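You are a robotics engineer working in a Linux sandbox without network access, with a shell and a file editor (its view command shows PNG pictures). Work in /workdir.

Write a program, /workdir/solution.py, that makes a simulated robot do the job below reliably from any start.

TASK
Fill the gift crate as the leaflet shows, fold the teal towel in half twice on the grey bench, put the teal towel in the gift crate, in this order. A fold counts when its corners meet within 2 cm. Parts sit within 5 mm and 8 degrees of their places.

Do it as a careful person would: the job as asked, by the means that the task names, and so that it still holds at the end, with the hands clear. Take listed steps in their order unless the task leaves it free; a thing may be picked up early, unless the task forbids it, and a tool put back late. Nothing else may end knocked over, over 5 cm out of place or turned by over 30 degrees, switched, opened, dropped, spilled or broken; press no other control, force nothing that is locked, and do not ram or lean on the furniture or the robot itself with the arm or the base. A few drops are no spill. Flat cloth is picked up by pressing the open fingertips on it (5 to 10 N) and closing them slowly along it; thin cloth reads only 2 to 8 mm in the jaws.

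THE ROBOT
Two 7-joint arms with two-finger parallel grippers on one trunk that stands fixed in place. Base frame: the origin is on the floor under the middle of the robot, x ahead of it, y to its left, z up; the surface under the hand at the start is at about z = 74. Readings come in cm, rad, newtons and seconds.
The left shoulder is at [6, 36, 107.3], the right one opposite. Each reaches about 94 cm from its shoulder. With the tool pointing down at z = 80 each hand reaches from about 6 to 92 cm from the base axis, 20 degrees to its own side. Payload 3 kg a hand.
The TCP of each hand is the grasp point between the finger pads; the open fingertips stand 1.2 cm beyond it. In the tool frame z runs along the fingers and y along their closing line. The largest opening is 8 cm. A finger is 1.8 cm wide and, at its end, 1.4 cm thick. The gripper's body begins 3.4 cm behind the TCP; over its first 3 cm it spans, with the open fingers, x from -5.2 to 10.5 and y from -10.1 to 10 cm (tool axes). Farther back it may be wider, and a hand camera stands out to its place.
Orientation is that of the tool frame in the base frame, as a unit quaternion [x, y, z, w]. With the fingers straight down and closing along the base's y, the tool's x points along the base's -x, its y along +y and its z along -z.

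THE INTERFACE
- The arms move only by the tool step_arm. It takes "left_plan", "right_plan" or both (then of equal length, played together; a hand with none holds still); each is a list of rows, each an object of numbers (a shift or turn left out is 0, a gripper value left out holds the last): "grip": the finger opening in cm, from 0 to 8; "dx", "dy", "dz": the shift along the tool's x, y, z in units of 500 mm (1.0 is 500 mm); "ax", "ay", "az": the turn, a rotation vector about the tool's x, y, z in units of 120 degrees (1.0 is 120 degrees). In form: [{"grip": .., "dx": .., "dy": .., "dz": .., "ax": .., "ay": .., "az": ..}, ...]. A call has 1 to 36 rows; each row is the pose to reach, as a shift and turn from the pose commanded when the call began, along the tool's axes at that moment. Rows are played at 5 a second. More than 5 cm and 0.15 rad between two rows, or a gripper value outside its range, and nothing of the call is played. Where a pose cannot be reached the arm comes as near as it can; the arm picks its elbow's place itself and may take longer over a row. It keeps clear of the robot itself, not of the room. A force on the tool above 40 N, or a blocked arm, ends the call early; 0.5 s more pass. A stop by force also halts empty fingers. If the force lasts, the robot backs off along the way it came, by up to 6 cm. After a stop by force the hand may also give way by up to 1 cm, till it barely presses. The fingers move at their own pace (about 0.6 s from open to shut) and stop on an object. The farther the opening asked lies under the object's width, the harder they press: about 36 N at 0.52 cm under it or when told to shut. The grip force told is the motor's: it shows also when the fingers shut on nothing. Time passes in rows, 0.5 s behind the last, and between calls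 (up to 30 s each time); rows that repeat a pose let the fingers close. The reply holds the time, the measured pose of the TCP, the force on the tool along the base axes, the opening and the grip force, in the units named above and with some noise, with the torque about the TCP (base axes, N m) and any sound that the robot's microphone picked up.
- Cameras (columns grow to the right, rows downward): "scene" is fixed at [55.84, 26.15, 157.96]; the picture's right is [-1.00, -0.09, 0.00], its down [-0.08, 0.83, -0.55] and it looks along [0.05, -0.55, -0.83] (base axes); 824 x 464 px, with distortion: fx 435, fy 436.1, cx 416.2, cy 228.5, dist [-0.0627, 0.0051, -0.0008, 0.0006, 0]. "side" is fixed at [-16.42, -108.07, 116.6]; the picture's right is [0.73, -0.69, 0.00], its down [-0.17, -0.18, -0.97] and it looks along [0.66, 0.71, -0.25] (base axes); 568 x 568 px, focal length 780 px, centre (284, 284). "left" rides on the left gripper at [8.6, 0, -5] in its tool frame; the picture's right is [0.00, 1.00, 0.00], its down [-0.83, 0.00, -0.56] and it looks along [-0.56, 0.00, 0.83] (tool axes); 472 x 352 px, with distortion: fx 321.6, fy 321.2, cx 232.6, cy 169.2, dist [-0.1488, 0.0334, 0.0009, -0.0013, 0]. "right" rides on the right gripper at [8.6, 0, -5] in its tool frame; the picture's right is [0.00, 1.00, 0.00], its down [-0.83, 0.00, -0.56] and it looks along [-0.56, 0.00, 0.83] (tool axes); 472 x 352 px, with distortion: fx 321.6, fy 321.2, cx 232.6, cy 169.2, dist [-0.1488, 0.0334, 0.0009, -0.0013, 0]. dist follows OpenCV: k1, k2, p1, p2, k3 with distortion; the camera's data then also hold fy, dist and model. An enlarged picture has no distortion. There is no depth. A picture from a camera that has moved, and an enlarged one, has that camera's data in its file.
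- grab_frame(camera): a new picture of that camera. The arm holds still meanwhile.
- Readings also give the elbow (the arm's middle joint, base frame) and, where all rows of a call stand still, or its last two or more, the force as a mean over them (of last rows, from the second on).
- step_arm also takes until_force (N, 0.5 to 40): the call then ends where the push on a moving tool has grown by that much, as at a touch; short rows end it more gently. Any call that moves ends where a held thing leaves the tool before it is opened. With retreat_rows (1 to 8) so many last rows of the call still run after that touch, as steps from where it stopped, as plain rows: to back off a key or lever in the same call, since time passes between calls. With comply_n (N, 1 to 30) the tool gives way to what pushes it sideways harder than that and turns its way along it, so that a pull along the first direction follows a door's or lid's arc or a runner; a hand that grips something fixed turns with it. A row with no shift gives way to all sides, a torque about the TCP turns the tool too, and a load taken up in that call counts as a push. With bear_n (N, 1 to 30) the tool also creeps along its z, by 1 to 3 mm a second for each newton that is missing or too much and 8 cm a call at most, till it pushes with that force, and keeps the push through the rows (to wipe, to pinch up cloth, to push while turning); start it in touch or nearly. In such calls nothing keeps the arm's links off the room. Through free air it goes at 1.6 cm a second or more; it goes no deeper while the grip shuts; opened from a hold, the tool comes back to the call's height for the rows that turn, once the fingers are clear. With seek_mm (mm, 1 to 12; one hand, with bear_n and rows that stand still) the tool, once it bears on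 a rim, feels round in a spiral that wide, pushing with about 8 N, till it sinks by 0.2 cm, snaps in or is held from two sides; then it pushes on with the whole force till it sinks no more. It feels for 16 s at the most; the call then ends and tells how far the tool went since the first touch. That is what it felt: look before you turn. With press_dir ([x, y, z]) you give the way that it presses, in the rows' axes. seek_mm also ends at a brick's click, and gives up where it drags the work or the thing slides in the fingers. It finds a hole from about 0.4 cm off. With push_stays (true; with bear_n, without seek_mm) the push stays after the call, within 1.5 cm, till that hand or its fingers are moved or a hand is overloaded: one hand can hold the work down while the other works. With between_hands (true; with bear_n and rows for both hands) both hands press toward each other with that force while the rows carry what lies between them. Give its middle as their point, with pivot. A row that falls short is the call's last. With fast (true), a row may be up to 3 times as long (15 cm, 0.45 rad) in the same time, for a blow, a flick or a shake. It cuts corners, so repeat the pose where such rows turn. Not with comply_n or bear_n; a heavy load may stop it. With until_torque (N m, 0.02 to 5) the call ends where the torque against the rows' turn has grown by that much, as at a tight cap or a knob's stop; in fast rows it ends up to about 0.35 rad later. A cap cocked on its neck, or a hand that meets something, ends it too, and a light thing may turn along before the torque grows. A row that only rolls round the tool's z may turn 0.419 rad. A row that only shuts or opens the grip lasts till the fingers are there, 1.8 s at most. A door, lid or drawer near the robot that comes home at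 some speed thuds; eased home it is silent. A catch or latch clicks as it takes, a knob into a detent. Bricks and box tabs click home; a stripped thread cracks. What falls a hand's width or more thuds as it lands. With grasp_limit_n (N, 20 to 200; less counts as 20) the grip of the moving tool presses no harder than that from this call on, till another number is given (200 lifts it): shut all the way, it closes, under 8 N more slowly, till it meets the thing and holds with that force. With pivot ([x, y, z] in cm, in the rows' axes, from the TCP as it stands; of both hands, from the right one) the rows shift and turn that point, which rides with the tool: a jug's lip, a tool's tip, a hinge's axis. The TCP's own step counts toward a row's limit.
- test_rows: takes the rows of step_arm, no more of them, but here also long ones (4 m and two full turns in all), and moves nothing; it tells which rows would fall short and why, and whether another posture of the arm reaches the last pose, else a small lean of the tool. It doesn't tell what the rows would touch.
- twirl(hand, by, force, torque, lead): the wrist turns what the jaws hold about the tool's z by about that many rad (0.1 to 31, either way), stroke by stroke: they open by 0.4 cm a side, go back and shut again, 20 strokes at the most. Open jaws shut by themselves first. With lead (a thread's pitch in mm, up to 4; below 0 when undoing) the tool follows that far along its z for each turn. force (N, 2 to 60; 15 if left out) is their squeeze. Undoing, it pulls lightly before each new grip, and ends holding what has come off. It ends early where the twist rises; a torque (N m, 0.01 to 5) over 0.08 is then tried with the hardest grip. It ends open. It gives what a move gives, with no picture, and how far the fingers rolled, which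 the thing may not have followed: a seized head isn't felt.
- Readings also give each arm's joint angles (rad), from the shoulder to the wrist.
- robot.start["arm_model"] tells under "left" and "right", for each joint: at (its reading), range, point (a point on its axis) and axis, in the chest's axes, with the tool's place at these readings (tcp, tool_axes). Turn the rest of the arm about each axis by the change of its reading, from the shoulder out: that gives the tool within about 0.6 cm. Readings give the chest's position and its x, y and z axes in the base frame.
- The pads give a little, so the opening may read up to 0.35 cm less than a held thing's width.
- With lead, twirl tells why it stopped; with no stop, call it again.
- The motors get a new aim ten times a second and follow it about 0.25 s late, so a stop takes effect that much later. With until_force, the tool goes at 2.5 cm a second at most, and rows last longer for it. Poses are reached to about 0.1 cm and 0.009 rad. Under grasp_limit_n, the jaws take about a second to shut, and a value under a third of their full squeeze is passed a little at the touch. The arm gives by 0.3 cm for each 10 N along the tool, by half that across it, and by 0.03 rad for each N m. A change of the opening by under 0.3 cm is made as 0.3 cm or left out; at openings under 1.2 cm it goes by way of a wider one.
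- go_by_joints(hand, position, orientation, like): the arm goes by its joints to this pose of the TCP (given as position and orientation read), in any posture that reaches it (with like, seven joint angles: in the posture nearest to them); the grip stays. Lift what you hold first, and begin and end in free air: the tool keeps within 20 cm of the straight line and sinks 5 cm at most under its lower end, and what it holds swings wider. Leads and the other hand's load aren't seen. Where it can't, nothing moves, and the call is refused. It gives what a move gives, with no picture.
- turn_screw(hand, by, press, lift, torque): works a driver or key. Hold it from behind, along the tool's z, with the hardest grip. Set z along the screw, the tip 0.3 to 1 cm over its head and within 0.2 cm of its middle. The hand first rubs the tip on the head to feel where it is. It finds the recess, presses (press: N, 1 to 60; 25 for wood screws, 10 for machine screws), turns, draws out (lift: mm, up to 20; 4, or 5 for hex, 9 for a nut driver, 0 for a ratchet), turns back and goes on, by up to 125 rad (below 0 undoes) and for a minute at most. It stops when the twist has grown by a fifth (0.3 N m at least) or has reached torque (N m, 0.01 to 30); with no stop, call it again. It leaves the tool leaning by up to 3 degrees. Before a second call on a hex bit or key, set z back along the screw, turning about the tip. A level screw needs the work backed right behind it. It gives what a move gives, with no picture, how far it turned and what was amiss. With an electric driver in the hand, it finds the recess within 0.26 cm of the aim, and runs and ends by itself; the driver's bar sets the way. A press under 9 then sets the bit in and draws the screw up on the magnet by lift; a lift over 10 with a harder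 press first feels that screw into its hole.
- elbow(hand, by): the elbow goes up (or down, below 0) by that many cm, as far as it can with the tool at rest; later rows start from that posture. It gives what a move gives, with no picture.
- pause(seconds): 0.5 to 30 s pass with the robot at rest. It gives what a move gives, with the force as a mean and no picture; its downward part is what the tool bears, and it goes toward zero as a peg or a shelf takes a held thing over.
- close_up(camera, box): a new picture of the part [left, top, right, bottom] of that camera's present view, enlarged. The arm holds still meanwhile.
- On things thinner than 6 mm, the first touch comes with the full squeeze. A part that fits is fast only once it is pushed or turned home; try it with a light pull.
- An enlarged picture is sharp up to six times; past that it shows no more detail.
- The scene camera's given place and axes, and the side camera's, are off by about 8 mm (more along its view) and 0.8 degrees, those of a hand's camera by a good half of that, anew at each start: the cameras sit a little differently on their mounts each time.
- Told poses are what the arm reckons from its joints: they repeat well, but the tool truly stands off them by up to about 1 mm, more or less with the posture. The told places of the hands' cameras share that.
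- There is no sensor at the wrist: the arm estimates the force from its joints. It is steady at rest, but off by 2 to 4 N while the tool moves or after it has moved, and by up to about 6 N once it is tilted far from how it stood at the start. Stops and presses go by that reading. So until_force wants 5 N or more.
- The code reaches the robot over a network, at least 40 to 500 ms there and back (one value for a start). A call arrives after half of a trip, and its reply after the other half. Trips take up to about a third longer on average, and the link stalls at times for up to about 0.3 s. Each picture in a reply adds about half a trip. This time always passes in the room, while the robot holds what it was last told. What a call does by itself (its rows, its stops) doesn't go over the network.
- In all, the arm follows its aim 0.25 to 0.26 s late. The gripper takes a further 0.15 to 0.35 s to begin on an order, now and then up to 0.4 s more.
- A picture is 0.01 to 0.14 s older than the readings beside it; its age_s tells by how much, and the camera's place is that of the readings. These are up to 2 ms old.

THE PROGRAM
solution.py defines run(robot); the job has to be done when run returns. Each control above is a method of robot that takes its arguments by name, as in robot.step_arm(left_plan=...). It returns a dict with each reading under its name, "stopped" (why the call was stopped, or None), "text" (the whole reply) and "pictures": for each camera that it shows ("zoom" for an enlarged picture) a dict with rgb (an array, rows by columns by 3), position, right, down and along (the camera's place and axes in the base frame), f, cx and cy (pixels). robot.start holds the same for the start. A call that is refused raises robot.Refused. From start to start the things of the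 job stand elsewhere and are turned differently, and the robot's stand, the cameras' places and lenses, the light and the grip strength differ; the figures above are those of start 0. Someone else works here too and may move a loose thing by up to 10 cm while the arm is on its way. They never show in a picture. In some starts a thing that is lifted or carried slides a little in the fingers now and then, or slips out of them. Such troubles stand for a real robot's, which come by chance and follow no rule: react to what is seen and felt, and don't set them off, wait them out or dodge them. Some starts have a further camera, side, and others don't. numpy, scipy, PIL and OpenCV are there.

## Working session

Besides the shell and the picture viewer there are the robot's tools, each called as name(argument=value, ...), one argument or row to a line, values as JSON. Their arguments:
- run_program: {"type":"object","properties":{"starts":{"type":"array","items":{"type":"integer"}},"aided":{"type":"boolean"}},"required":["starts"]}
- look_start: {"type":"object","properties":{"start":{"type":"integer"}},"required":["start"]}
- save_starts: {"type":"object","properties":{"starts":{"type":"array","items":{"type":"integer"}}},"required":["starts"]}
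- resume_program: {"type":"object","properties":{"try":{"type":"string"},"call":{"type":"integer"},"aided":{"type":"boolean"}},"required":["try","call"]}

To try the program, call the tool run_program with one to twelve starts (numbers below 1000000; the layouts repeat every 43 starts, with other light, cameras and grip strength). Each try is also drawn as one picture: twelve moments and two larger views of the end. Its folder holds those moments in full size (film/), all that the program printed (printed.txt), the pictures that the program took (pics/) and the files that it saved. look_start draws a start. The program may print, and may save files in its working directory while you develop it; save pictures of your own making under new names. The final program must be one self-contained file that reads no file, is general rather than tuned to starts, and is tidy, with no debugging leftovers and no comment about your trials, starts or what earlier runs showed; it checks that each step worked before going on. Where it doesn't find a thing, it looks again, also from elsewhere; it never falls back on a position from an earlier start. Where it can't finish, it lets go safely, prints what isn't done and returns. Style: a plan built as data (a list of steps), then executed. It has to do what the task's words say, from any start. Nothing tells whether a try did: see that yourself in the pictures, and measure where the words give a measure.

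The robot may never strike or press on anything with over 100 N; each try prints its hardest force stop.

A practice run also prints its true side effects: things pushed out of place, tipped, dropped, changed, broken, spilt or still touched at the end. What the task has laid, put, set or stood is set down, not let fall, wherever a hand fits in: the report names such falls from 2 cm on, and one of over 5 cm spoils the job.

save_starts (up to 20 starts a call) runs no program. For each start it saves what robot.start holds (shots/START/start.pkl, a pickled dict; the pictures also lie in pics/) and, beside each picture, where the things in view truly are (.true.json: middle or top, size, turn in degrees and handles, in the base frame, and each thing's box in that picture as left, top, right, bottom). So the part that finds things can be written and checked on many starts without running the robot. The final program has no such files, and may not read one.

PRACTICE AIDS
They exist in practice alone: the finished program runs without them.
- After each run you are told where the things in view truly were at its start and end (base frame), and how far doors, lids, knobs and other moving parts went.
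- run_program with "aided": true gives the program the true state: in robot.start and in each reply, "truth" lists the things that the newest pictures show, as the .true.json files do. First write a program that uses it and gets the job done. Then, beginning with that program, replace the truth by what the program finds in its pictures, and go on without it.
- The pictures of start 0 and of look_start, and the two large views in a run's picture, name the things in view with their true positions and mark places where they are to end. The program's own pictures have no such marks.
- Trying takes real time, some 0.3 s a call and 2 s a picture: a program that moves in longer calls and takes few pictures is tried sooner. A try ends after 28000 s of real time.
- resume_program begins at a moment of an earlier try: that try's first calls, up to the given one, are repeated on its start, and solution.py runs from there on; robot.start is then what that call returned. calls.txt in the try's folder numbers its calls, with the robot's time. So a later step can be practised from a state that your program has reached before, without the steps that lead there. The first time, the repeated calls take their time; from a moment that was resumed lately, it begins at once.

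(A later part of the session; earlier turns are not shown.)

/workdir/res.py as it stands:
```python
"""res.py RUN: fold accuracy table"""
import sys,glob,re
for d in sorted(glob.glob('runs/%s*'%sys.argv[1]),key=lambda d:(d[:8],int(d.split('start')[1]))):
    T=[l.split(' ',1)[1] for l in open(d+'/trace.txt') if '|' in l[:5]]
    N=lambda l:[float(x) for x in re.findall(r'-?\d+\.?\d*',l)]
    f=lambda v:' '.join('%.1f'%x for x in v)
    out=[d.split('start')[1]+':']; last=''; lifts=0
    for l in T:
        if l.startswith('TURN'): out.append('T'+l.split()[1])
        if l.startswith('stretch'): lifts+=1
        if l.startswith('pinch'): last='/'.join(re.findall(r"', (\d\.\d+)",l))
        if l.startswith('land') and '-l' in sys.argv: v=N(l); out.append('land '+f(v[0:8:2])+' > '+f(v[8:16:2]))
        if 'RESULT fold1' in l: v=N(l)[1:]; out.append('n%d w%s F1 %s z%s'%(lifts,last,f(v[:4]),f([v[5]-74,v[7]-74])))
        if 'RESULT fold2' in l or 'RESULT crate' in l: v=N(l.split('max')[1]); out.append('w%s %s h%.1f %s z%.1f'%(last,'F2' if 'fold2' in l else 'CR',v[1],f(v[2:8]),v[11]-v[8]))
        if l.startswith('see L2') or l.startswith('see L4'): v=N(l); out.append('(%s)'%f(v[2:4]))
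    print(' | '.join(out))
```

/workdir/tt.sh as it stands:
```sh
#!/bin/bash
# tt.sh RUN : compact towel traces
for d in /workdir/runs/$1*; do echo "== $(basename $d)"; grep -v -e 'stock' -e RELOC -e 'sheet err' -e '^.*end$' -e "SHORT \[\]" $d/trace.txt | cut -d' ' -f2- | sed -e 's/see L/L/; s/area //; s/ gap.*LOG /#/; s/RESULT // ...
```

run_program(
  starts=[29,10,17,37,23,42,8,5,2,21],
  aided=true,
)

```text
start 29: the program ran to its end; ended at 1006 s after 636 calls; force stops 0; side effects: none; picture: runs/052_start29/film.png
truly, at the start (base frame, cm): gift crate middle [44.3, 5.5, 76.5], turned -90.0 degrees; small shampoo bottle middle [47.9, -17.7, 78.8], turned -90.0 degrees; small body wash bottle middle [60.7, -21.9, 78.4], turned -25.0 degrees; small lotion bottle middle [47.9, -11.3, 78.8], turned -90.0 degrees; hand cream jar middle [31.2, -11.8, 76.6], turned -90.0 degrees; guest soap carton middle [42.2, -14.5, 77.5], turned -90.0 degrees; lip balm middle [29.0, -23.3, 77.3], turned 68.0 degrees; scent roller middle [37.0, -10.3, 78.4], turned -90.0 degrees; nail brush carton middle [37.0, -17.0, 77.0], turned -90.0 degrees; gift card middle [58.9, -14.5, 78.9], turned -90.0 degrees; teal towel middle [51.7, 40.7, 76.3], its own corners [[44.7, 37.9, 76.4], [49.4, 45.0, 74.3], [44.3, 42.6, 74.3], [61.0, 31.8, 74.3]], 23% lying open; grey bench top [63.5, -8.5, 74.0], turned -90.0 degrees; gift crate top [37.8, 5.5, 74.6], turned -90.0 degrees; toiletries holder middle [44.0, -14.5, 75.7], turned -90.0 degrees; gift set leaflet middle [79.3, -9.6, 87.3], turned -94.0 degrees
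truly, at the end (base frame, cm): gift crate middle [44.3, 5.5, 76.5], turned -90.0 degrees; small shampoo bottle middle [47.9, -17.7, 78.8], turned -90.0 degrees; small body wash bottle middle [60.7, -21.9, 78.4], turned -25.0 degrees; small lotion bottle middle [47.9, -11.3, 78.8], turned -90.0 degrees; hand cream jar middle [31.2, -11.8, 76.6], turned -90.0 degrees; guest soap carton middle [42.2, -14.5, 77.5], turned -90.0 degrees; lip balm middle [29.0, -23.3, 77.3], turned 68.0 degrees; scent roller middle [37.0, -10.3, 78.4], turned -90.0 degrees; nail brush carton middle [37.0, -17.0, 77.0], turned -90.0 degrees; gift card middle [58.9, -14.5, 78.9], turned -90.0 degrees; teal towel middle [39.2, 6.3, 75.9], its own corners [[47.9, 9.9, 78.1], [46.8, 12.4, 74.9], [47.2, 11.6, 75.4], [47.7, 11.6, 76.3]], 27% lying open; grey bench top [63.5, -8.5, 74.0], turned -90.0 degrees; gift crate top [37.8, 5.5, 74.6], turned -90.0 degrees; yellow t-shirt middle [45.8, -80.6, 77.2], its own corners (two of the hem, then the upper outer ends) [[37.9, -81.0, 74.1], [45.1, -80.2, 74.1], [50.8, -90.4, 74.1], [40.4, -72.9, 74.1]], the middle of its top edge [54.2, -82.8, 74.5], 20% lying open
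Stopped: the towel does not lie inside the crate. Not done: check the towel in the crate

start 10: the program ran to its end; ended at 322 s after 194 calls; force stops 0; side effects: none; picture: runs/052_start10/film.png
truly, at the start (base frame, cm): gift crate middle [49.7, -18.5, 76.5], turned -99.0 degrees; small shampoo bottle middle [52.9, -42.7, 78.8], turned -90.0 degrees; small body wash bottle middle [58.6, -39.5, 78.8], turned -90.0 degrees; small lotion bottle middle [52.9, -36.3, 78.8], turned -90.0 degrees; hand cream jar middle [36.2, -36.8, 76.6], turned -90.0 degrees; guest soap carton middle [47.2, -39.5, 77.5], turned -90.0 degrees; lip balm middle [31.6, -48.4, 77.3], turned -62.0 degrees; scent roller middle [42.0, -35.3, 78.4], turned -90.0 degrees; nail brush carton middle [40.3, -48.2, 76.6], turned -8.0 degrees; gift card middle [63.9, -39.5, 78.9], turned -90.0 degrees; teal towel middle [49.9, 8.8, 76.1], its own corners [[44.7, 3.6, 75.8], [47.1, 11.7, 74.2], [42.4, 9.8, 74.3], [62.4, 1.9, 74.4]], 24% lying open; grey bench top [68.5, -33.5, 74.0], turned -90.0 degrees; gift crate top [43.2, -17.5, 74.6], turned -99.0 degrees; toiletries holder middle [49.1, -39.5, 75.7], turned -90.0 degrees
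truly, at the end (base frame, cm): gift crate middle [49.7, -18.5, 76.5], turned -99.0 degrees; small shampoo bottle middle [52.9, -42.7, 78.8], turned -90.0 degrees; small body wash bottle middle [58.6, -39.5, 78.8], turned -90.0 degrees; small lotion bottle middle [52.9, -36.3, 78.8], turned -90.0 degrees; hand cream jar middle [36.2, -36.8, 76.6], turned -90.0 degrees; guest soap carton middle [47.2, -39.5, 77.5], turned -90.0 degrees; lip balm middle [31.6, -48.4, 77.3], turned -62.0 degrees; scent roller middle [42.0, -35.3, 78.4], turned -90.0 degrees; nail brush carton middle [40.3, -48.2, 76.6], turned -8.0 degrees; gift card middle [63.9, -39.5, 78.9], turned -90.0 degrees; teal towel middle [44.6, -17.3, 76.0], its own corners [[53.4, -13.0, 75.5], [53.9, -13.4, 74.9], [52.0, -11.8, 77.0], [52.9, -12.2, 76.1]], 26% lying open; gift crate top [43.2, -17.5, 74.6], turned -99.0 degrees; toiletries holder middle [49.1, -39.5, 75.7], turned -90.0 degrees

start 17: the program ran to its end; ended at 801 s after 426 calls; force stops 0; side effects: none; picture: runs/052_start17/film.png
truly, at the start (base frame, cm): gift crate middle [74.8, -19.1, 76.5], turned -87.0 degrees; small shampoo bottle middle [77.9, -42.7, 78.8], turned -90.0 degrees; small body wash bottle middle [83.6, -39.5, 78.8], turned -90.0 degrees; small lotion bottle middle [77.9, -36.3, 78.8], turned -90.0 degrees; hand cream jar middle [61.2, -36.8, 76.6], turned -90.0 degrees; guest soap carton middle [72.2, -39.5, 77.5], turned -90.0 degrees; lip balm middle [65.3, -47.8, 77.3], turned 84.0 degrees; scent roller middle [67.0, -35.3, 78.4], turned -90.0 degrees; nail brush carton middle [60.0, -48.1, 76.6], turned -160.0 degrees; gift card middle [88.9, -39.5, 78.9], turned -90.0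 degrees; teal towel middle [75.3, 7.7, 76.2], its own corners [[68.3, 5.7, 76.4], [74.4, 11.9, 74.2], [67.7, 9.9, 74.3], [85.5, -2.9, 74.3]], 24% lying open; gift crate top [68.4, -19.5, 74.6], turned -87.0 degrees; toiletries holder middle [74.1, -39.5, 75.7], turned -90.0 degrees
truly, at the end (base frame, cm): gift crate middle [74.8, -19.1, 76.5], turned -87.0 degrees; small shampoo bottle middle [77.9, -42.7, 78.8], turned -90.0 degrees; small body wash bottle middle [83.6, -39.5, 78.8], turned -90.0 degrees; small lotion bottle middle [77.9, -36.3, 78.8], turned -90.0 degrees; hand cream jar middle [61.2, -36.8, 76.6], turned -90.0 degrees; guest soap carton middle [72.2, -39.5, 77.5], turned -90.0 degrees; lip balm middle [65.3, -47.8, 77.3], turned 84.0 degrees; scent roller middle [67.0, -35.3, 78.4], turned -90.0 degrees; nail brush carton middle [60.0, -48.1, 76.6], turned -160.0 degrees; gift card middle [88.9, -39.5, 78.9], turned -90.0 degrees; teal towel middle [68.4, -18.8, 75.9], its own corners [[61.0, -11.7, 76.0], [61.1, -12.6, 76.9], [61.0, -12.5, 74.9], [61.1, -12.1, 75.4]], 26% lying open; gift crate top [68.4, -19.5, 74.6], turned -87.0 degrees

start 37: the program ran to its end; ended at 381 s after 195 calls; force stops 0; side effects: none; picture: runs/052_start37/film.png
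truly, at the start (base frame, cm): gift crate middle [53.0, 4.1, 76.5], turned -90.0 degrees; small shampoo bottle middle [57.9, -17.7, 78.8], turned -90.0 degrees; small body wash bottle middle [63.6, -14.5, 78.8], turned -90.0 degrees; small lotion bottle middle [57.9, -11.3, 78.8], turned -90.0 degrees; hand cream jar middle [41.2, -11.8, 76.6], turned -90.0 degrees; guest soap carton middle [52.2, -14.5, 77.5], turned -90.0 degrees; lip balm middle [38.3, -23.4, 77.3], turned -147.0 degrees; scent roller middle [47.0, -10.3, 78.4], turned -90.0 degrees; nail brush carton middle [47.0, -17.0, 77.0], turned -90.0 degrees; gift card middle [68.9, -14.5, 78.9], turned -90.0 degrees; teal towel middle [56.0, 35.7, 76.2], its own corners [[49.6, 31.2, 77.5], [54.0, 39.3, 74.2], [48.7, 36.0, 74.3], [67.0, 27.9, 74.3]], 24% lying open; grey bench top [73.5, -8.5, 74.0], turned -90.0 degrees; gift crate top [46.5, 4.1, 74.6], turned -90.0 degrees; gift set leaflet middle [86.0, -10.6, 87.3], turned -101.0 degrees; toiletries holder middle [54.0, -14.5, 75.7], turned -90.0 degrees
truly, at the end (base frame, cm): gift crate middle [53.0, 4.1, 76.5], turned -90.0 degrees; small shampoo bottle middle [57.9, -17.7, 78.8], turned -90.0 degrees; small body wash bottle middle [63.6, -14.5, 78.8], turned -90.0 degrees; small lotion bottle middle [57.9, -11.3, 78.8], turned -90.0 degrees; hand cream jar middle [41.2, -11.8, 76.6], turned -90.0 degrees; guest soap carton middle [52.2, -14.5, 77.5], turned -90.0 degrees; lip balm middle [38.3, -23.4, 77.3], turned -147.0 degrees; scent roller middle [47.0, -10.3, 78.4], turned -90.0 degrees; nail brush carton middle [47.0, -17.0, 77.0], turned -90.0 degrees; gift card middle [68.9, -14.5, 78.9], turned -90.0 degrees; teal towel middle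 [45.5, 5.4, 75.9], its own corners [[37.7, 11.9, 75.3], [38.9, 12.1, 74.9], [36.8, 8.9, 76.9], [36.8, 10.8, 76.2]], 27% lying open; grey bench top [73.5, -8.5, 74.0], turned -90.0 degrees; gift crate top [46.5, 4.1, 74.6], turned -90.0 degrees; yellow t-shirt middle [55.8, -80.6, 77.2], its own corners (two of the hem, then the upper outer ends) [[47.9, -81.0, 74.1], [55.1, -80.2, 74.1], [60.7, -90.4, 74.1], [50.3, -72.9, 74.1]], the middle of its top edge [64.2, -82.9, 74.5], 20% lying open

start 23: the program ran to its end; ended at 392 s after 215 calls; force stops 0; side effects: none; picture: runs/052_start23/film.png
truly, at the start (base frame, cm): gift crate middle [53.2, -18.8, 76.5], turned 94.0 degrees; small shampoo bottle middle [52.9, -42.7, 78.8], turned -90.0 degrees; small body wash bottle middle [58.6, -39.5, 78.8], turned -90.0 degrees; small lotion bottle middle [52.9, -36.3, 78.8], turned -90.0 degrees; hand cream jar middle [36.2, -36.8, 76.6], turned -90.0 degrees; guest soap carton middle [47.2, -39.5, 77.5], turned -90.0 degrees; lip balm middle [43.5, -47.5, 77.3], turned -144.0 degrees; scent roller middle [42.0, -35.3, 78.4], turned -90.0 degrees; nail brush carton middle [42.0, -42.0, 77.0], turned -90.0 degrees; gift card middle [63.9, -39.5, 78.9], turned -90.0 degrees; teal towel middle [53.3, 12.2, 76.2], its own corners [[46.5, 9.5, 77.3], [52.4, 16.5, 74.2], [45.9, 14.2, 74.3], [61.2, 1.1, 74.3]], 24% lying open; grey bench top [68.5, -33.5, 74.0], turned -90.0 degrees; gift crate top [59.7, -18.3, 74.6], turned 94.0 degrees; toiletries holder middle [49.1, -39.5, 75.7], turned -90.0 degrees; gift set leaflet middle [83.9, -27.5, 87.3], turned -89.0 degrees
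truly, at the end (base frame, cm): gift crate middle [53.2, -18.8, 76.5], turned 94.0 degrees; small shampoo bottle middle [52.9, -42.7, 78.8], turned -90.0 degrees; small body wash bottle middle [58.6, -39.5, 78.8], turned -90.0 degrees; small lotion bottle middle [52.9, -36.3, 78.8], turned -90.0 degrees; hand cream jar middle [36.2, -36.8, 76.6], turned -90.0 degrees; guest soap carton middle [47.2, -39.5, 77.5], turned -90.0 degrees; lip balm middle [43.5, -47.5, 77.3], turned -144.0 degrees; scent roller middle [42.0, -35.3, 78.4], turned -90.0 degrees; nail brush carton middle [42.0, -42.0, 77.0], turned -90.0 degrees; gift card middle [63.9, -39.5, 78.9], turned -90.0 degrees; teal towel middle [60.8, -16.9, 75.9], its own corners [[68.4, -10.6, 75.5], [68.8, -10.8, 75.0], [69.1, -11.5, 76.6], [68.2, -10.5, 76.1]], 26% lying open; grey bench top [68.5, -33.5, 74.0], turned -90.0 degrees; gift crate top [59.7, -18.3, 74.6], turned 94.0 degrees; toiletries holder middle [49.1, -39.5, 75.7], turned -90.0 degrees

start 42: the program ran to its end; ended at 315 s after 193 calls; force stops 1, the hardest at 40 N; side effects: none; picture: runs/052_start42/film.png
truly, at the start (base frame, cm): gift crate middle [48.4, -18.6, 76.5], turned -94.0 degrees; small shampoo bottle middle [52.9, -42.7, 78.8], turned -90.0 degrees; small body wash bottle middle [58.6, -39.5, 78.8], turned -90.0 degrees; small lotion bottle middle [52.9, -36.3, 78.8], turned -90.0 degrees; hand cream jar middle [36.2, -36.8, 76.6], turned -90.0 degrees; guest soap carton middle [47.2, -39.5, 77.5], turned -90.0 degrees; lip balm middle [36.2, -43.5, 77.7], turned -90.0 degrees; scent roller middle [42.0, -35.3, 78.4], turned -90.0 degrees; nail brush carton middle [46.4, -48.5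, 76.6], turned -90.0 degrees; gift card middle [63.9, -39.5, 78.9], turned -90.0 degrees; teal towel middle [44.4, 12.4, 76.3], its own corners [[37.7, 9.5, 76.5], [42.9, 16.8, 74.3], [37.3, 14.5, 74.3], [54.5, 3.1, 74.3]], 24% lying open; grey bench top [68.5, -33.5, 74.0], turned -90.0 degrees; gift crate top [41.9, -18.1, 74.6], turned -94.0 degrees; toiletries holder middle [49.0, -39.5, 75.7], turned -90.0 degrees; gift set leaflet middle [80.0, -24.0, 87.3], turned -87.0 degrees
truly, at the end (base frame, cm): gift crate middle [48.4, -18.6, 76.5], turned -94.0 degrees; small shampoo bottle middle [52.9, -42.7, 78.8], turned -90.0 degrees; small body wash bottle middle [58.6, -39.5, 78.8], turned -90.0 degrees; small lotion bottle middle [52.9, -36.3, 78.8], turned -90.0 degrees; hand cream jar middle [36.2, -36.8, 76.6], turned -90.0 degrees; guest soap carton middle [47.2, -39.5, 77.5], turned -90.0 degrees; lip balm middle [36.2, -43.5, 77.7], turned -90.0 degrees; scent roller middle [42.0, -35.3, 78.4], turned -90.0 degrees; nail brush carton middle [46.4, -48.5, 76.6], turned -90.0 degrees; gift card middle [63.9, -39.5, 78.9], turned -90.0 degrees; teal towel middle [42.9, -17.3, 75.9], its own corners [[51.1, -12.0, 75.5], [51.4, -12.5, 74.9], [51.2, -12.2, 76.7], [51.1, -11.2, 76.1]], 26% lying open; gift crate top [41.9, -18.1, 74.6], turned -94.0 degrees; toiletries holder middle [49.0, -39.5, 75.7], turned -90.0 degrees

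start 8: the program ran to its end; ended at 784 s after 380 calls; force stops 0; side effects: none; picture: runs/052_start8/film.png
truly, at the start (base frame, cm): gift crate middle [73.6, -18.8, 76.5], turned -92.0 degrees; small shampoo bottle middle [77.9, -42.7, 78.8], turned -90.0 degrees; small body wash bottle middle [83.6, -39.5, 78.8], turned -90.0 degrees; small lotion bottle middle [77.9, -36.3, 78.8], turned -90.0 degrees; hand cream jar middle [61.2, -36.8, 76.6], turned -90.0 degrees; guest soap carton middle [72.2, -39.5, 77.5], turned -90.0 degrees; lip balm middle [59.3, -48.2, 77.3], turned 131.0 degrees; scent roller middle [67.0, -35.3, 78.4], turned -90.0 degrees; nail brush carton middle [67.0, -42.0, 77.0], turned -90.0 degrees; gift card middle [88.9, -39.5, 78.9], turned -90.0 degrees; teal towel middle [72.9, 10.3, 76.2], its own corners [[68.0, 4.9, 76.0], [70.1, 13.2, 74.2], [64.9, 10.4, 74.3], [85.8, 5.0, 74.3]], 23% lying open; grey bench top [93.5, -33.5, 74.0], turned -90.0 degrees; gift crate top [67.1, -18.6, 74.6], turned -92.0 degrees; toiletries holder middle [74.1, -39.5, 75.7], turned -90.0 degrees
truly, at the end (base frame, cm): gift crate middle [73.6, -18.8, 76.5], turned -92.0 degrees; small shampoo bottle middle [77.9, -42.7, 78.8], turned -90.0 degrees; small body wash bottle middle [83.6, -39.5, 78.8], turned -90.0 degrees; small lotion bottle middle [77.9, -36.3, 78.8], turned -90.0 degrees; hand cream jar middle [61.2, -36.8, 76.6], turned -90.0 degrees; guest soap carton middle [72.2, -39.5, 77.5], turned -90.0 degrees; lip balm middle [59.3, -48.2, 77.3], turned 131.0 degrees; scent roller middle [67.0, -35.3, 78.4], turned -90.0 degrees; nail brush carton middle [67.0, -42.0, 77.0], turned -90.0 degrees;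 gift card middle [88.9, -39.5, 78.9], turned -90.0 degrees; teal towel middle [66.5, -17.7, 76.1], its own corners [[59.5, -10.5, 76.1], [59.8, -11.8, 77.2], [59.3, -12.0, 74.9], [59.0, -11.4, 75.5]], 25% lying open; grey bench top [93.5, -33.5, 74.0], turned -90.0 degrees; gift crate top [67.1, -18.6, 74.6], turned -92.0 degrees

start 5: the program ran to its end; ended at 717 s after 401 calls; force stops 0; side effects: none; picture: runs/052_start5/film.png
truly, at the start (base frame, cm): gift crate middle [70.1, -20.6, 76.5], turned -91.0 degrees; small shampoo bottle middle [72.8, -43.4, 78.8], turned -91.0 degrees; small body wash bottle middle [78.5, -40.2, 78.8], turned -91.0 degrees; small lotion bottle middle [72.9, -37.0, 78.8], turned -91.0 degrees; hand cream jar middle [56.2, -37.3, 76.6], turned -91.0 degrees; guest soap carton middle [67.1, -40.1, 77.5], turned -91.0 degrees; lip balm middle [56.1, -44.0, 77.7], turned -91.0 degrees; scent roller middle [62.0, -35.8, 78.4], turned -91.0 degrees; nail brush carton middle [61.9, -42.5, 77.0], turned -91.0 degrees; gift card middle [83.8, -40.3, 78.9], turned -91.0 degrees; teal towel middle [67.3, 7.5, 76.1], its own corners [[61.4, 3.4, 76.0], [64.8, 10.5, 74.2], [59.9, 9.2, 74.5], [79.4, -0.2, 74.4]], 23% lying open; grey bench top [88.5, -33.5, 74.0], turned -90.0 degrees; gift crate top [63.6, -20.5, 74.6], turned -91.0 degrees
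truly, at the end (base frame, cm): gift crate middle [70.1, -20.6, 76.5], turned -91.0 degrees; small shampoo bottle middle [72.8, -43.4, 78.8], turned -91.0 degrees; small body wash bottle middle [78.5, -40.2, 78.8], turned -91.0 degrees; small lotion bottle middle [72.9, -37.0, 78.8], turned -91.0 degrees; hand cream jar middle [56.2, -37.3, 76.6], turned -91.0 degrees; guest soap carton middle [67.1, -40.1, 77.5], turned -91.0 degrees; lip balm middle [56.1, -44.0, 77.7], turned -91.0 degrees; scent roller middle [62.0, -35.8, 78.4], turned -91.0 degrees; nail brush carton middle [61.9, -42.5, 77.0], turned -91.0 degrees; gift card middle [83.8, -40.3, 78.9], turned -91.0 degrees; teal towel middle [62.9, -19.4, 75.9], its own corners [[55.9, -12.7, 75.5], [55.1, -13.1, 74.9], [55.2, -13.6, 77.1], [55.7, -12.6, 76.0]], 26% lying open; gift crate top [63.6, -20.5, 74.6], turned -91.0 degrees

start 2: the program ran to its end; ended at 316 s after 185 calls; force stops 0; side effects: none; picture: runs/052_start2/film.png
truly, at the start (base frame, cm): gift crate middle [58.1, -19.9, 76.5], turned -91.0 degrees; small shampoo bottle middle [62.9, -42.7, 78.8], turned -90.0 degrees; small body wash bottle middle [68.6, -39.5, 78.8], turned -90.0 degrees; small lotion bottle middle [62.9, -36.3, 78.8], turned -90.0 degrees; hand cream jar middle [46.2, -36.8, 76.6], turned -90.0 degrees; guest soap carton middle [57.2, -39.5, 77.5], turned -90.0 degrees; lip balm middle [41.8, -46.5, 77.3], turned 54.0 degrees; scent roller middle [52.0, -35.3, 78.4], turned -90.0 degrees; nail brush carton middle [52.0, -42.0, 77.0], turned -90.0 degrees; gift card middle [73.9, -39.5, 78.9], turned -90.0 degrees; teal towel middle [61.8, 7.8, 76.2], its own corners [[57.5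, 2.0, 75.7], [58.7, 10.1, 74.2], [54.0, 7.7, 74.3], [75.6, 3.9, 74.4]], 24% lying open; grey bench top [78.5, -33.5, 74.0], turned -90.0 degrees; gift crate top [51.6, -19.7, 74.6], turned -91.0 degrees; toiletries holder middle [59.1, -39.5, 75.7], turned -90.0 degrees; gift set leaflet middle [90.5, -22.4, 87.3], turned -96.0 degrees
truly, at the end (base frame, cm): gift crate middle [58.1, -19.9, 76.5], turned -91.0 degrees; small shampoo bottle middle [62.9, -42.7, 78.8], turned -90.0 degrees; small body wash bottle middle [68.6, -39.5, 78.8], turned -90.0 degrees; small lotion bottle middle [62.9, -36.3, 78.8], turned -90.0 degrees; hand cream jar middle [46.2, -36.8, 76.6], turned -90.0 degrees; guest soap carton middle [57.2, -39.5, 77.5], turned -90.0 degrees; lip balm middle [41.8, -46.5, 77.3], turned 54.0 degrees; scent roller middle [52.0, -35.3, 78.4], turned -90.0 degrees; nail brush carton middle [52.0, -42.0, 77.0], turned -90.0 degrees; gift card middle [73.9, -39.5, 78.9], turned -90.0 degrees; teal towel middle [52.6, -19.4, 75.9], its own corners [[60.5, -13.7, 75.4], [61.2, -14.9, 74.9], [59.8, -13.0, 76.9], [60.1, -13.1, 75.5]], 25% lying open; gift crate top [51.6, -19.7, 74.6], turned -91.0 degrees; toiletries holder middle [59.1, -39.5, 75.7], turned -90.0 degrees

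start 21: the program ran to its end; ended at 849 s after 381 calls; force stops 0; side effects: none; picture: runs/052_start21/film.png
truly, at the start (base frame, cm): gift crate middle [55.2, -5.2, 76.5], turned -87.0 degrees; small shampoo bottle middle [57.9, -27.7, 78.8], turned -90.0 degrees; small body wash bottle middle [63.6, -24.5, 78.8], turned -90.0 degrees; small lotion bottle middle [57.9, -21.3, 78.8], turned -90.0 degrees; hand cream jar middle [41.2, -21.8, 76.6], turned -90.0 degrees; guest soap carton middle [52.2, -24.5, 77.5], turned -90.0 degrees; lip balm middle [41.2, -28.5, 77.7], turned -90.0 degrees; scent roller middle [47.0, -20.3, 78.4], turned -90.0 degrees; nail brush carton middle [47.0, -27.0, 77.0], turned -90.0 degrees; gift card middle [68.9, -24.5, 78.9], turned -90.0 degrees; teal towel middle [51.1, 26.4, 76.1], its own corners [[48.2, 15.6, 74.4], [48.9, 29.4, 74.2], [44.3, 30.4, 74.9], [60.8, 16.9, 74.3]], 25% lying open; grey bench top [73.5, -18.5, 74.0], turned -90.0 degrees; gift crate top [48.7, -5.5, 74.6], turned -87.0 degrees; toiletries holder middle [54.0, -24.5, 75.7], turned -90.0 degrees; gift set leaflet middle [87.4, -6.6, 87.3], turned -85.0 degrees
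truly, at the end (base frame, cm): gift crate middle [55.2, -5.2, 76.5], turned -87.0 degrees; small shampoo bottle middle [57.9, -27.7, 78.8], turned -90.0 degrees; small body wash bottle middle [63.6, -24.5, 78.8], turned -90.0 degrees; small lotion bottle middle [57.9, -21.3, 78.8], turned -90.0 degrees; hand cream jar middle [41.2, -21.8, 76.6], turned -90.0 degrees; guest soap carton middle [52.2, -24.5, 77.5], turned -90.0 degrees; lip balm middle [41.2, -28.5, 77.7], turned -90.0 degrees; scent roller middle [47.0, -20.3, 78.4], turned -90.0 degrees; nail brush carton middle [47.0, -27.0, 77.0], turned -90.0 degrees; gift card middle [68.9, -24.5, 78.9], turned -90.0 degrees; teal towel middle [63.7, 36.7, 74.3], its own corners [[44.6, 32.2, 74.3], [68.4, 16.4, 74.3], [83.8, 41.8, 74.3], [58.4, 56.8, 74.7]], 100% lying open; gift crate top [48.7, -5.5, 74.6], turned -87.0 degrees
Stopped: the towel does not come flat. Not done: spread the towel; fold the towel in half; fold it in half again; put the towel in the crate; check the towel in the crate
```

```bash
cd /workdir && python res.py 052 | cut -c1-250; for s in 21 8; do ./tt.sh 052_start$s '^L\|chose\|pinch\|SHORT\|STOP\|slid\|hung\|site\|PUT\|cannot\|no op' 62 1900; done
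```

```text
2: | T2.3 | (15.0 30.5) | n2 w0.35/0.61 F1 1.2 1.5 -0.0 1.0 z1.9 1.0 | (14.6 15.4) | w0.86 F2 h1.6 1.1 -0.0 1.3 0.2 1.2 -1.1 z2.2 | (15.0 15.2) | w1.37 CR h2.4 1.2 -0.7 1.8 -1.1 1.9 -1.4 z2.0
5: | T2.8 | (14.6 30.3) | n6 w0.66/0.7 F1 -0.2 -0.5 0.1 -1.2 z0.8 1.1 | (15.1 15.5) | w0.8 F2 h1.0 0.6 -0.2 1.0 -0.2 0.2 0.1 z2.1 | (14.9 14.9) | w1.02 CR h1.1 0.4 -0.8 0.5 -0.6 -0.5 -0.1 z2.2
8: | T2.8 | (15.2 30.6) | n6 w0.4/0.46 F1 1.6 -0.2 1.6 -0.9 z0.9 1.3 | (14.8 15.5) | w0.9 F2 h1.6 0.3 1.5 1.0 1.2 -0.5 0.4 z2.4 | (15.0 15.1) | w0.97 CR h1.5 0.6 0.3 1.5 -0.2 0.2 -0.5 z2.3
10: | T2.3 | (14.7 30.9) | n2 w0.3/0.33 F1 1.2 1.4 -0.5 1.5 z1.0 1.1 | (14.7 15.2) | w0.78 F2 h1.7 1.4 -0.3 1.4 -0.1 1.4 -1.0 z2.2 | (14.6 15.7) | w1.14 CR h2.5 0.3 -0.5 1.1 -1.1 1.4 -2.0 z2.1
17: | T2.3 | (14.9 30.6) | n7 w0.4/0.48 F1 1.2 0.1 0.1 -0.3 z0.9 1.5 | (15.4 15.7) | w0.84 F2 h1.4 -0.1 1.1 0.5 1.3 -0.5 1.1 z2.0 | (14.8 15.0) | w0.92 CR h0.9 0.4 -0.1 0.8 -0.0 -0.1 -0.1 z2.0
21: | T2.3
23: | T2.3 | (15.0 30.4) | n3 w0.51/0.66 F1 -0.7 1.1 -0.6 0.2 z1.1 1.4 | (14.9 15.0) | w0.82 F2 h1.1 0.2 -0.6 0.6 -0.6 -0.3 0.0 z1.7 | (14.6 15.4) | w0.9 CR h1.3 0.2 -0.4 0.3 -0.6 -0.7 0.3 z1.6
29: | T2.8 | (14.9 30.2) | n3 w0.35/0.59 F1 -0.2 0.5 -0.1 -0.1 z1.0 1.0 | (15.5 15.7) | w0.81 F2 h1.4 -0.1 -0.1 0.7 0.3 -0.7 0.5 z2.0 | (14.9 16.4) | w0.95 CR h2.7 -0.8 0.4 -0.8 0.9 -2.5 1.1 z3.2
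37: | T2.8 | (15.1 30.3) | n2 w0.7/0.41 F1 0.9 -0.7 0.4 -1.3 z1.4 1.0 | (15.1 15.8) | w0.87 F2 h2.7 0.7 1.0 0.1 2.0 -1.5 2.2 z2.1 | (14.7 16.3) | w1.13 CR h3.8 -0.2 1.2 -1.3 2.1 -3.2 2.1 z2.0
42: | T2.3 | (14.8 30.4) | n2 w0.35/0.32 F1 1.0 1.2 -0.2 0.7 z1.0 1.2 | (14.9 15.6) | w0.78 F2 h1.0 0.7 -0.2 1.0 0.2 0.4 -0.4 z2.0 | (15.0 15.1) | w1.1 CR h1.3 0.5 -0.3 1.3 -0.3 0.3 -0.2 z1.8
== 052_start21
L1 209 13.45 22.57#14;site 28.49 42.49 -30 front 33.66 -5.72 -0.4 True True;L1 210 13.6 22.48#17;chose -10.2 -1 -1 1.0 l -1 24 6 149 r 1 24 18 149 ;pinch l 0.78 75.45 0 0 -101 r 0.62 75.48 0 0 28; SHORT stretch; SHORT stretch; SHORT stretch; SHORT stretch; SHORT see_towel;L1 475 28.44 29.37#19;chose -17.1 -1 1 6.0 l -1 24 -6 149 r -1 24 6 149 ;pinch l 0.62 75.53 0 -6 11 r 0.37 75.96 6 12 -53; SHORT carry; SHORT see_towel;L1 875 30.04 30.17#20;chose 0.1 None l -1 0 0 143 ;pinch l 0.56 75.59 0 0 -132; slid -1.17 0.86;L1 857 29.59 30.16#21;chose 0.0 None l -1 0 0 157 ;pinch l 0.65 75.45 0 0 -117; slid -0.33 0.14;L1 857 29.62 30.03#22;chose 0.0 None l -1 0 0 157 ;pinch l 0.71 75.46 0 0 -118; slid -0.36 0.15;L1 858 29.69 30.03#23;chose 0.0 None l -1 0 0 -174 ;pinch l 0.62 75.47 0 0 -84; slid -0.26 -0.02;L1 862 29.73 29.93#24;chose 0.0 None l -1 0 0 161 ;pinch l 0.34 75.59 0 0 -113; slid -0.26 0.09;L1 849 29.78 29.89#25;chose -18.6 -11.89 -6.44 l 1 24 6 149 r -1 24 6 149 ;chose 0.0 None l -1 0 0 -151 ;pinch l 0.0 75.61 0 0 -55; PUT DOWN; slid -11.89 -6.44;L1 850 29.76 29.94#26;chose 0.0 None l -1 0 0 173 ;pinch l 0.0 75.61 0 0 -98; PUT DOWN; slid -0.25 0.03;L1 849 29.76 29.91#27;chose 0.0 None l -1 0 0 173 ;pinch l 0.5 75.58 0 0 -99; slid -0.24 0.03;L1 855 29.82 29.99#28;chose 0.0 None l -1 0 0 176 ;pinch l 0.0 75.61 0 0 -94; PUT DOWN; slid -0.24 0.01;L1 854 29.77 29.96#29;chose 0.0 None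 l -1 0 0 157 ;pinch l 0.71 75.47 0 0 -118; slid -0.22 0.09;L1 851 29.86 29.93#30;chose -18.2 -11.64 0.07 l 1 24 6 149 r -1 24 6 149 ;chose 0.0 None l -1 0 0 179 ;pinch l 0.0 75.67 0 0 -91; PUT DOWN; slid -11.64 0.07;L1 860 29.79 30. #31;chose 0.0 None l -1 0 0 -177 ;pinch l 0.0 75.61 0 0 -87; PUT DOWN; slid -0.26 -0.01;L1 860 29.81 29.94#32;chose 0.0 None l -1 0 0 160 ;pinch l 0.62 75.46 0 0 -114; slid -0.19 0.07;L1 857 29.87 29.97#33;chose 0.0 None l -1 0 0 -173 ;pinch l 0.59 75.54 0 0 -81

== 052_start8
L1 202 13.23 23.37#14;site 18. 37. 0 front 53.86 -18.6 -0.1 True True;L1 201 13.28 23.35#17;chose -5.1 -1 -1 1.0 l -1 18 6 179 r 1 24 6 179 ;pinch l 0.51 75.51 0 6 -69 r 1.14 75.68 6 0 66;L1 412 24.57 27.94#18;chose -10.2 -1.69 -6.39 l -1 18 0 179 r 1 24 0 179 ;chose 0.0 None l -1 0 0 -104 ;pinch l 0.51 75.58 0 0 11; slid -1.69 -6.39;L1 425 24.86 28.31#19;chose -12.8 -1 -1 1.0 l -1 18 0 179 r 1 24 0 179 ;pinch l 0.77 75.44 0 0 -86 r 1.01 75.51 0 0 47;L1 405 25.06 26.89#20;chose -11.9 -2.64 -5.47 l -1 18 0 179 r 1 24 0 179 ;chose 0.0 None l -1 0 0 -115 ;pinch l 0.79 75.7 0 0 2; slid -2.64 -5.47;L1 418 26.25 26.66#21;chose -16.0 -1 -1 1.0 l -1 18 0 179 r 1 24 0 179 ;pinch l 0.9 75.47 0 0 -83 r 0.92 75.71 0 0 49;L1 397 25.71 26.96#22;chose -15.3 -3.47 -4.68 l -1 18 0 179 r 1 24 0 179 ;chose 0.0 None l -1 0 0 -126 ;pinch l 0.44 75.73 0 0 -11; slid -3.47 -4.68;L1 404 26.14 26.82#24;chose -17.8 -1 -1 1.0 l -1 18 0 179 r 1 24 0 179 ;pinch l 0.86 75.47 0 0 -76 r 0.9 75.58 0 0 57;L1 403 26.27 26.96#25;chose -13.2 -3.01 -4.12 l -1 18 0 179 r 1 24 0 179 ;chose 0.5 None l 1 18 0 179 ;pinch l 1.01 75.49 0 0 -26; hung;L1 353 15.46 30.55#26;chose -6.6 -1 -1 1.0 l -1 18 0 179 r 1 24 0 179 ;pinch l 0.66 75.62 6 0 -152 r 0.46 75.69 0 24 -28; SHORT carry;L1 727 28.27 30.78#27;chose -13.6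 -1 1 1.0 l 1 18 0 179 r -1 24 0 179 ;pinch l 0.64 75.57 0 -6 -145 r 0.44 75.63 0 12 -21; SHORT carry;L1 851 29.86 29.87#28;L1 852 29.88 29.89#29;chose 9.6 far 6 l -1 24 0 5 r 1 -12 12 5 drag 12;pinch l 0.4 75.49 0 0 -79 r 0.46 75.53 0 0 58;L2 436 15.19 30.62#36;chose 2.5 far -82 l 1 24 0 -81 drag 0;pinch l 0.9 75.64 0 0 11;L4 218 14.82 15.51#42;chose 2.5 floor 0.6 l -1 -12 12 -92 ;pinch l 0.97 76.09 0 0 -156; SHORT see_towel;L4 206 15. 15.05#44;
```

```bash
cd /workdir && cat tv.py; for s in 17 5 29; do ./tt.sh 052_start$s '^L\|chose -\|SHORT\|STOP\|slid\|hung\|site\|PUT\|cannot\|no op\|stretch' 34 1300; done; python tv.py 052_start8,052_start17,052_start5 10 165
```

```text
"""tv.py RUN [cols] [size] [indices]: top-down maps of the towel views"""
import sys,glob
from ds import *
def topdown(e,cen,size=240,span=60):
    v=e['view']; g=(np.arange(size)-size/2)*span/size
    X=np.stack(np.broadcast_arrays(cen[0]-g[:,None],cen[1]-g[None,:],74.5),-1)
    px=v.project(X); im=cv2.remap(bgr(e),px[...,0].astype(np.float32),px[...,1].astype(np.float32),cv2.INTER_LINEAR)
    im=np.clip(im.astype(float)*150/np.median(bgr(e)),0,255).astype(np.uint8)
    to=lambda p:(int((cen[1]-p[1])*size/span+size/2),int((cen[0]-p[0])*size/span+size/2))
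    t=e['T'].get('teal towel')
    for i,c in enumerate(t['own_corners']): cv2.circle(im,to(c),3,(0,0,255) if c[2]<74.6 else (0,255,255),-1)
    for p in e.get('pins',[]): cv2.drawMarker(im,to(p),(255,0,255),cv2.MARKER_CROSS,8,2)
    return im
if __name__=='__main__':
    ims=[];lab=[]
    for run in sys.argv[1].split(','):
        L=log(run); cams=views(L)
        for h in HANDS: cams[h].mount=[e for e in L if e['cam']==h][-1]['mount']
        L2=[(i,e) for i,e in enumerate(L) if 'outline' in e and (len(sys.argv)<5 and ('pins' in e or e['layers']>1) or str(i) in sys.argv[4:])]
        for i,e in L2:
            e['view']=View(e['pic'],cams[e['cam']],e['tool'],e['w'])
            ims.append(topdown(e,(e['outline'].max(0)+e['outline'].min(0))/2,int(sys.argv[3]),44)); lab.append('%s:%d'%(run.split('start')[1],i))
    mont(ims,int(sys.argv[2]),'/workdir/v/a.png',1,lab)
== 052_start17
L1 220 14.53 24.5 #14;site 18. 34. -0 front 53.25 -19.5 ;L1 218 14.65 24.18#17;chose -7.0 -1 -1 1.0 l -1 18 6 178;stretch 15.8 23.3;L1 393 24.53 26.87#18;chose -11.7 -1.88 -4.2 l -1 18 0 1; slid -1.88 -4.2 ;L1 414 25.21 27.51#19;chose -14.4 -1 -1 1.0 l -1 18 0 17;stretch 25.0 26.6;L1 408 24.99 27.68#20;chose -13.8 -3.46 -2.44 l -1 18 0 ; slid -3.46 -2.44;L1 406 23.36 29.44#21;chose -16.9 -1 -1 1.0 l -1 18 0 17;stretch 24.0 26.4;L1 411 25.29 27.74#22;chose -12.0 -3.45 -1.14 l -1 18 0 ; slid -3.45 -1.14;L1 405 25.2 27.15#23;chose -15.3 -1 -1 1.0 l -1 18 0 17;stretch 26.4 28.8;L1 405 25.59 28.33#24;chose -11.9 -1 1 1.0 l 1 18 0 178 ; hung;L1 415 19.77 27.88#25;chose -8.4 -1 -1 1.0 l -1 18 0 178;stretch 25.7 30.2; SHORT see_towel;L1 625 29.31 29.9 #26;chose -12.0 -2.41 2.52 l -1 18 0 1; slid -2.41 2.52;L1 660 29.2 29.79#28;chose -15.6 -1 -1 1.0 l -1 18 0 17;stretch 26.2 29.7;L1 653 29.87 29.93#29;chose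 -17.2 -1 1 1.0 l 1 18 0 178 ; SHORT carry;stretch 25.1 24.7;L1 843 29.69 30.04#30;L1 842 29.84 29.85#31;L2 431 14.95 30.58#38;L4 223 15.4 15.69#44;L4 210 14.8 14.98#46;

== 052_start5
L1 199 14.29 23.23#14;site 18. 40. -0 front 48.54 -20.46;L1 200 14.3 23.17#17;chose -8.7 -1 -1 1.0 l -1 12 6 180;stretch 16.0 26.0;L1 413 26. 27.85#18;chose -14.1 -1.8 -9.01 l -1 12 0 1; slid -1.8 -9.01;L1 413 24.09 29.79#19;chose -16.6 -1 -1 1.0 l -1 12 0 18;stretch 25.2 27.8;L1 406 25.48 27.62#20;chose -13.3 -2.87 -7.66 l -1 12 0 ; slid -2.87 -7.66;L1 410 23.47 30.18#21;chose -17.6 -1 -1 6.0 l -1 12 0 18;stretch 25.6 27.3;L1 405 25.29 26.84#22;chose -14.4 -3.06 -8.27 l -1 12 0 ; slid -3.06 -8.27;L1 403 25.4 26.47#23;chose -16.2 -1 -1 6.0 l -1 12 0 18;stretch 25.3 27.7;L1 375 24.66 27.08#24;chose -14.8 -3.63 -8.97 l -1 12 0 ; hung;L1 387 16.43 34.34#25;chose -9.4 -2.94 -19.45 l 1 12 0 1; STOP carry stopped in row 2 l han; PUT DOWN; slid -2.94 -19.45;L1 380 15.55 33.91#26;chose -8.6 -3.02 -20.86 l 1 12 0 1; slid -3.02 -20.86;L1 383 15.81 35.19#27;chose -9.8 -1 -1 1.0 l -1 12 0 180;stretch 30.2 36.1;L1 548 29.28 31. #29;chose -18.8 -1 1 6.0 l 1 12 0 180 ;stretch 24.3 23.8;L1 859 29.79 29.92#30;L1 858 29.74 29.92#31;L2 427 14.64 30.29#38;L4 220 15.07 15.46#44;L4 209 14.9 14.95#46;

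== 052_start29
L1 196 14.21 21.63#14;site 18. 40. 0 front 23.05 5.57 -1;L1 192 14.33 21.64#17; cannot r hand would fall short: r; cannot r hand would fall short: r; cannot r hand would fall short: r; cannot r hand would fall short: r; cannot r hand would fall short: r; cannot r hand would fall short: r;no option; SHORT carry; hung;L1 307 18.62 23.75#18; cannot r hand would fall short: r; cannot r hand would fall short: r; cannot r hand would fall short: r; cannot r hand would fall short: r; cannot r hand would fall short: r; cannot r hand would fall short: r;no option; SHORT carry; hung;L1 322 17.82 28.86#19; cannot r hand would fall short: r; cannot r hand would fall short: r; cannot l hand would fall short: r; cannot l hand would fall short: r; cannot l hand would fall short: r; cannot l hand would fall short: r;no option; SHORT carry; hung;L1 423 17.88 30.26#20; cannot l hand would fall short: r; cannot l hand would fall short: r; cannot r hand would fall short: r; cannot r hand would fall short: r; cannot r hand would fall short: r; cannot r hand would fall short: r;no option; SHORT put_down; PUT DOWN; hung; SHORT see_towel;L1 458 20.48 29.66#21; cannot l hand would fall short: r; cannot l hand would fall short: r; cannot r hand would fall short: r; cannot r hand would fall short: r; cannot
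```

View /workdir/v/a.png

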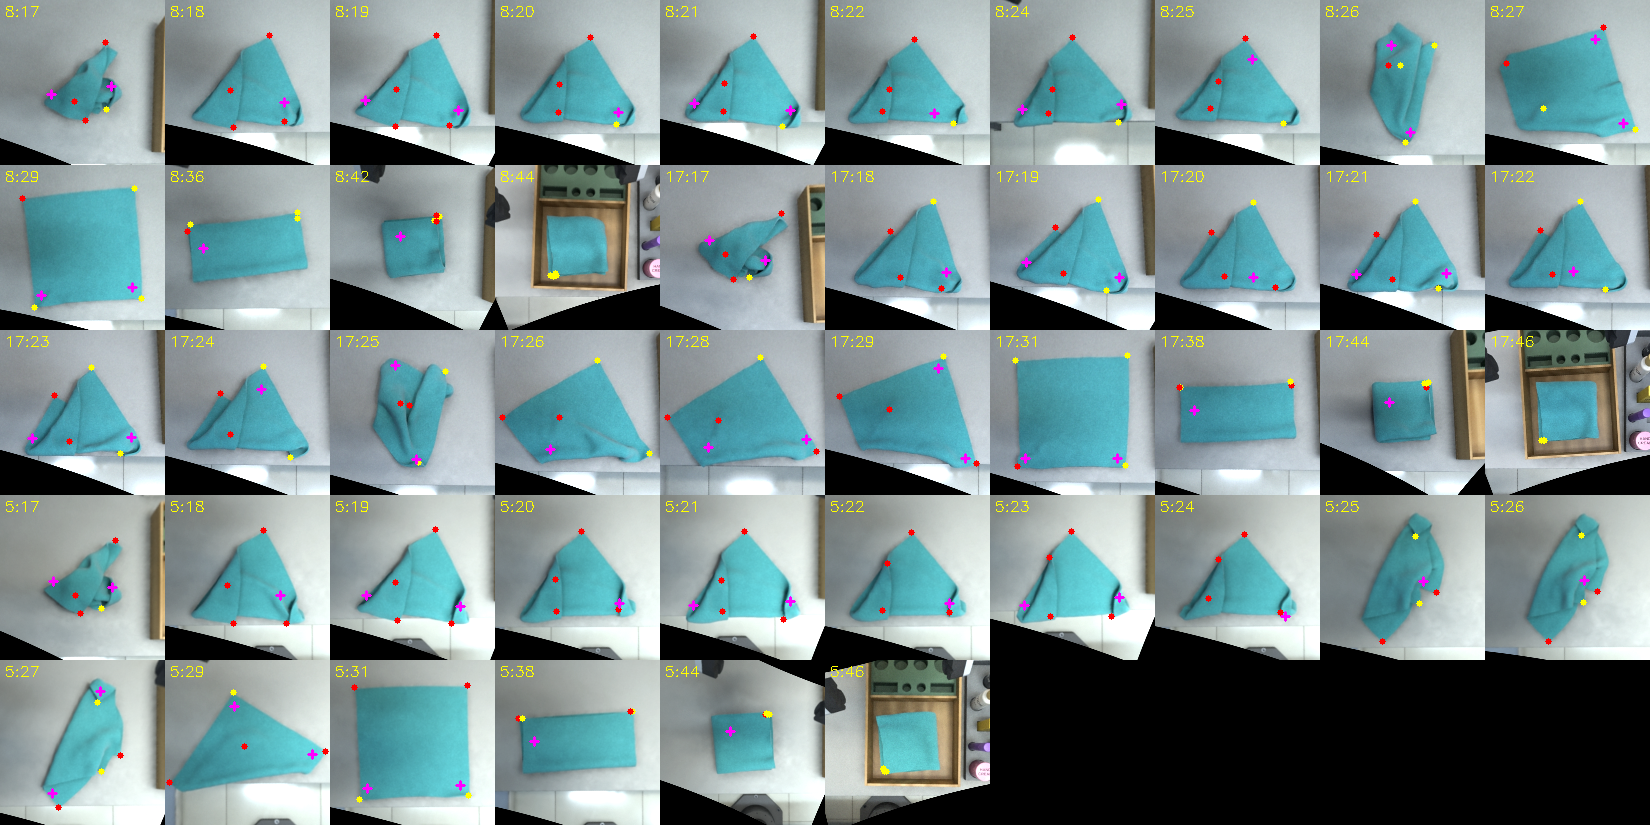

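```bash
cd /workdir && grep cannot runs/052_start29/trace.txt | head -8 | cut -c1-160; for s in 21 8 17 29; do echo == $s; grep -n SHORT runs/052_start$s/trace.txt | grep -v '\[\]' | cut -d: -f2 | head -8 | tr '\n' ' '; echo; done; ls runs/052_start29; grep -n "def call" -A6 src/c_arms.py | head -3
```

```text
42|69   cannot right hand would fall short: row 13, 14 (row 13: the arm would meet the robot's body; short by 0.5 cm and 0.0 rad; no clear postur
42|69   cannot right hand would fall short: row 13, 14 (row 13: the arm would meet the robot's body; short by 0.5 cm and 0.0 rad; no clear postur
42|69   cannot right hand would fall short: row 13, 14 (row 13: the arm would meet the robot's body; short by 0.5 cm and 0.017 rad; no clear post
42|69   cannot right hand would fall short: row 13, 14 (row 13: the arm would meet the robot's body; short by 0.5 cm and 0.017 rad; no clear post
42|69   cannot right hand would fall short: row 13, 14 (row 13: the arm would meet the robot's body; short by 0.5 cm and 0.017 rad; no clear post
42|69   cannot right hand would fall short: row 13, 14 (row 13: the arm would meet the robot's body; short by 0.5 cm and 0.017 rad; no clear post
60|114   cannot right hand would fall short: row 13, 14 (row 13: the arm would meet the robot's body; short by 0.7 cm and 0.017 rad; no clear post
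60|114   cannot right hand would fall short: row 13, 14 (row 13: the arm would meet the robot's body; short by 0.7 cm and 0.017 rad; no clear post
== 21
60|120   SHORT ['stretch'] 61|121   SHORT ['stretch'] 62|123   SHORT ['stretch'] 63|124   SHORT ['stretch'] 77|153   SHORT ['see_towel'] 89|184   SHORT ['carry'] 110|230   SHORT ['see_towel'] 
== 8
226|503   SHORT ['carry'] 258|572   SHORT ['carry'] 359|774   SHORT ['see_towel'] 
== 17
247|485   SHORT ['see_towel'] 303|610   SHORT ['carry'] 
== 29
50|97   SHORT ['carry'] 68|143   SHORT ['carry'] 86|190   SHORT ['carry'] 102|232   SHORT ['put_down'] 106|238   SHORT ['see_towel'] 116|273   SHORT ['carry'] 118|278   SHORT ['carry'] 119|279   SHORT ['carry'] 
calls.txt
film
film.png
log.pkl
pics
printed.txt
q.pkl
solution.py
trace.txt
97:    def call(self, control, **arguments):
98-        reply = getattr(self.robot, control)(**arguments)
99-        self.readings.update(reply)
```

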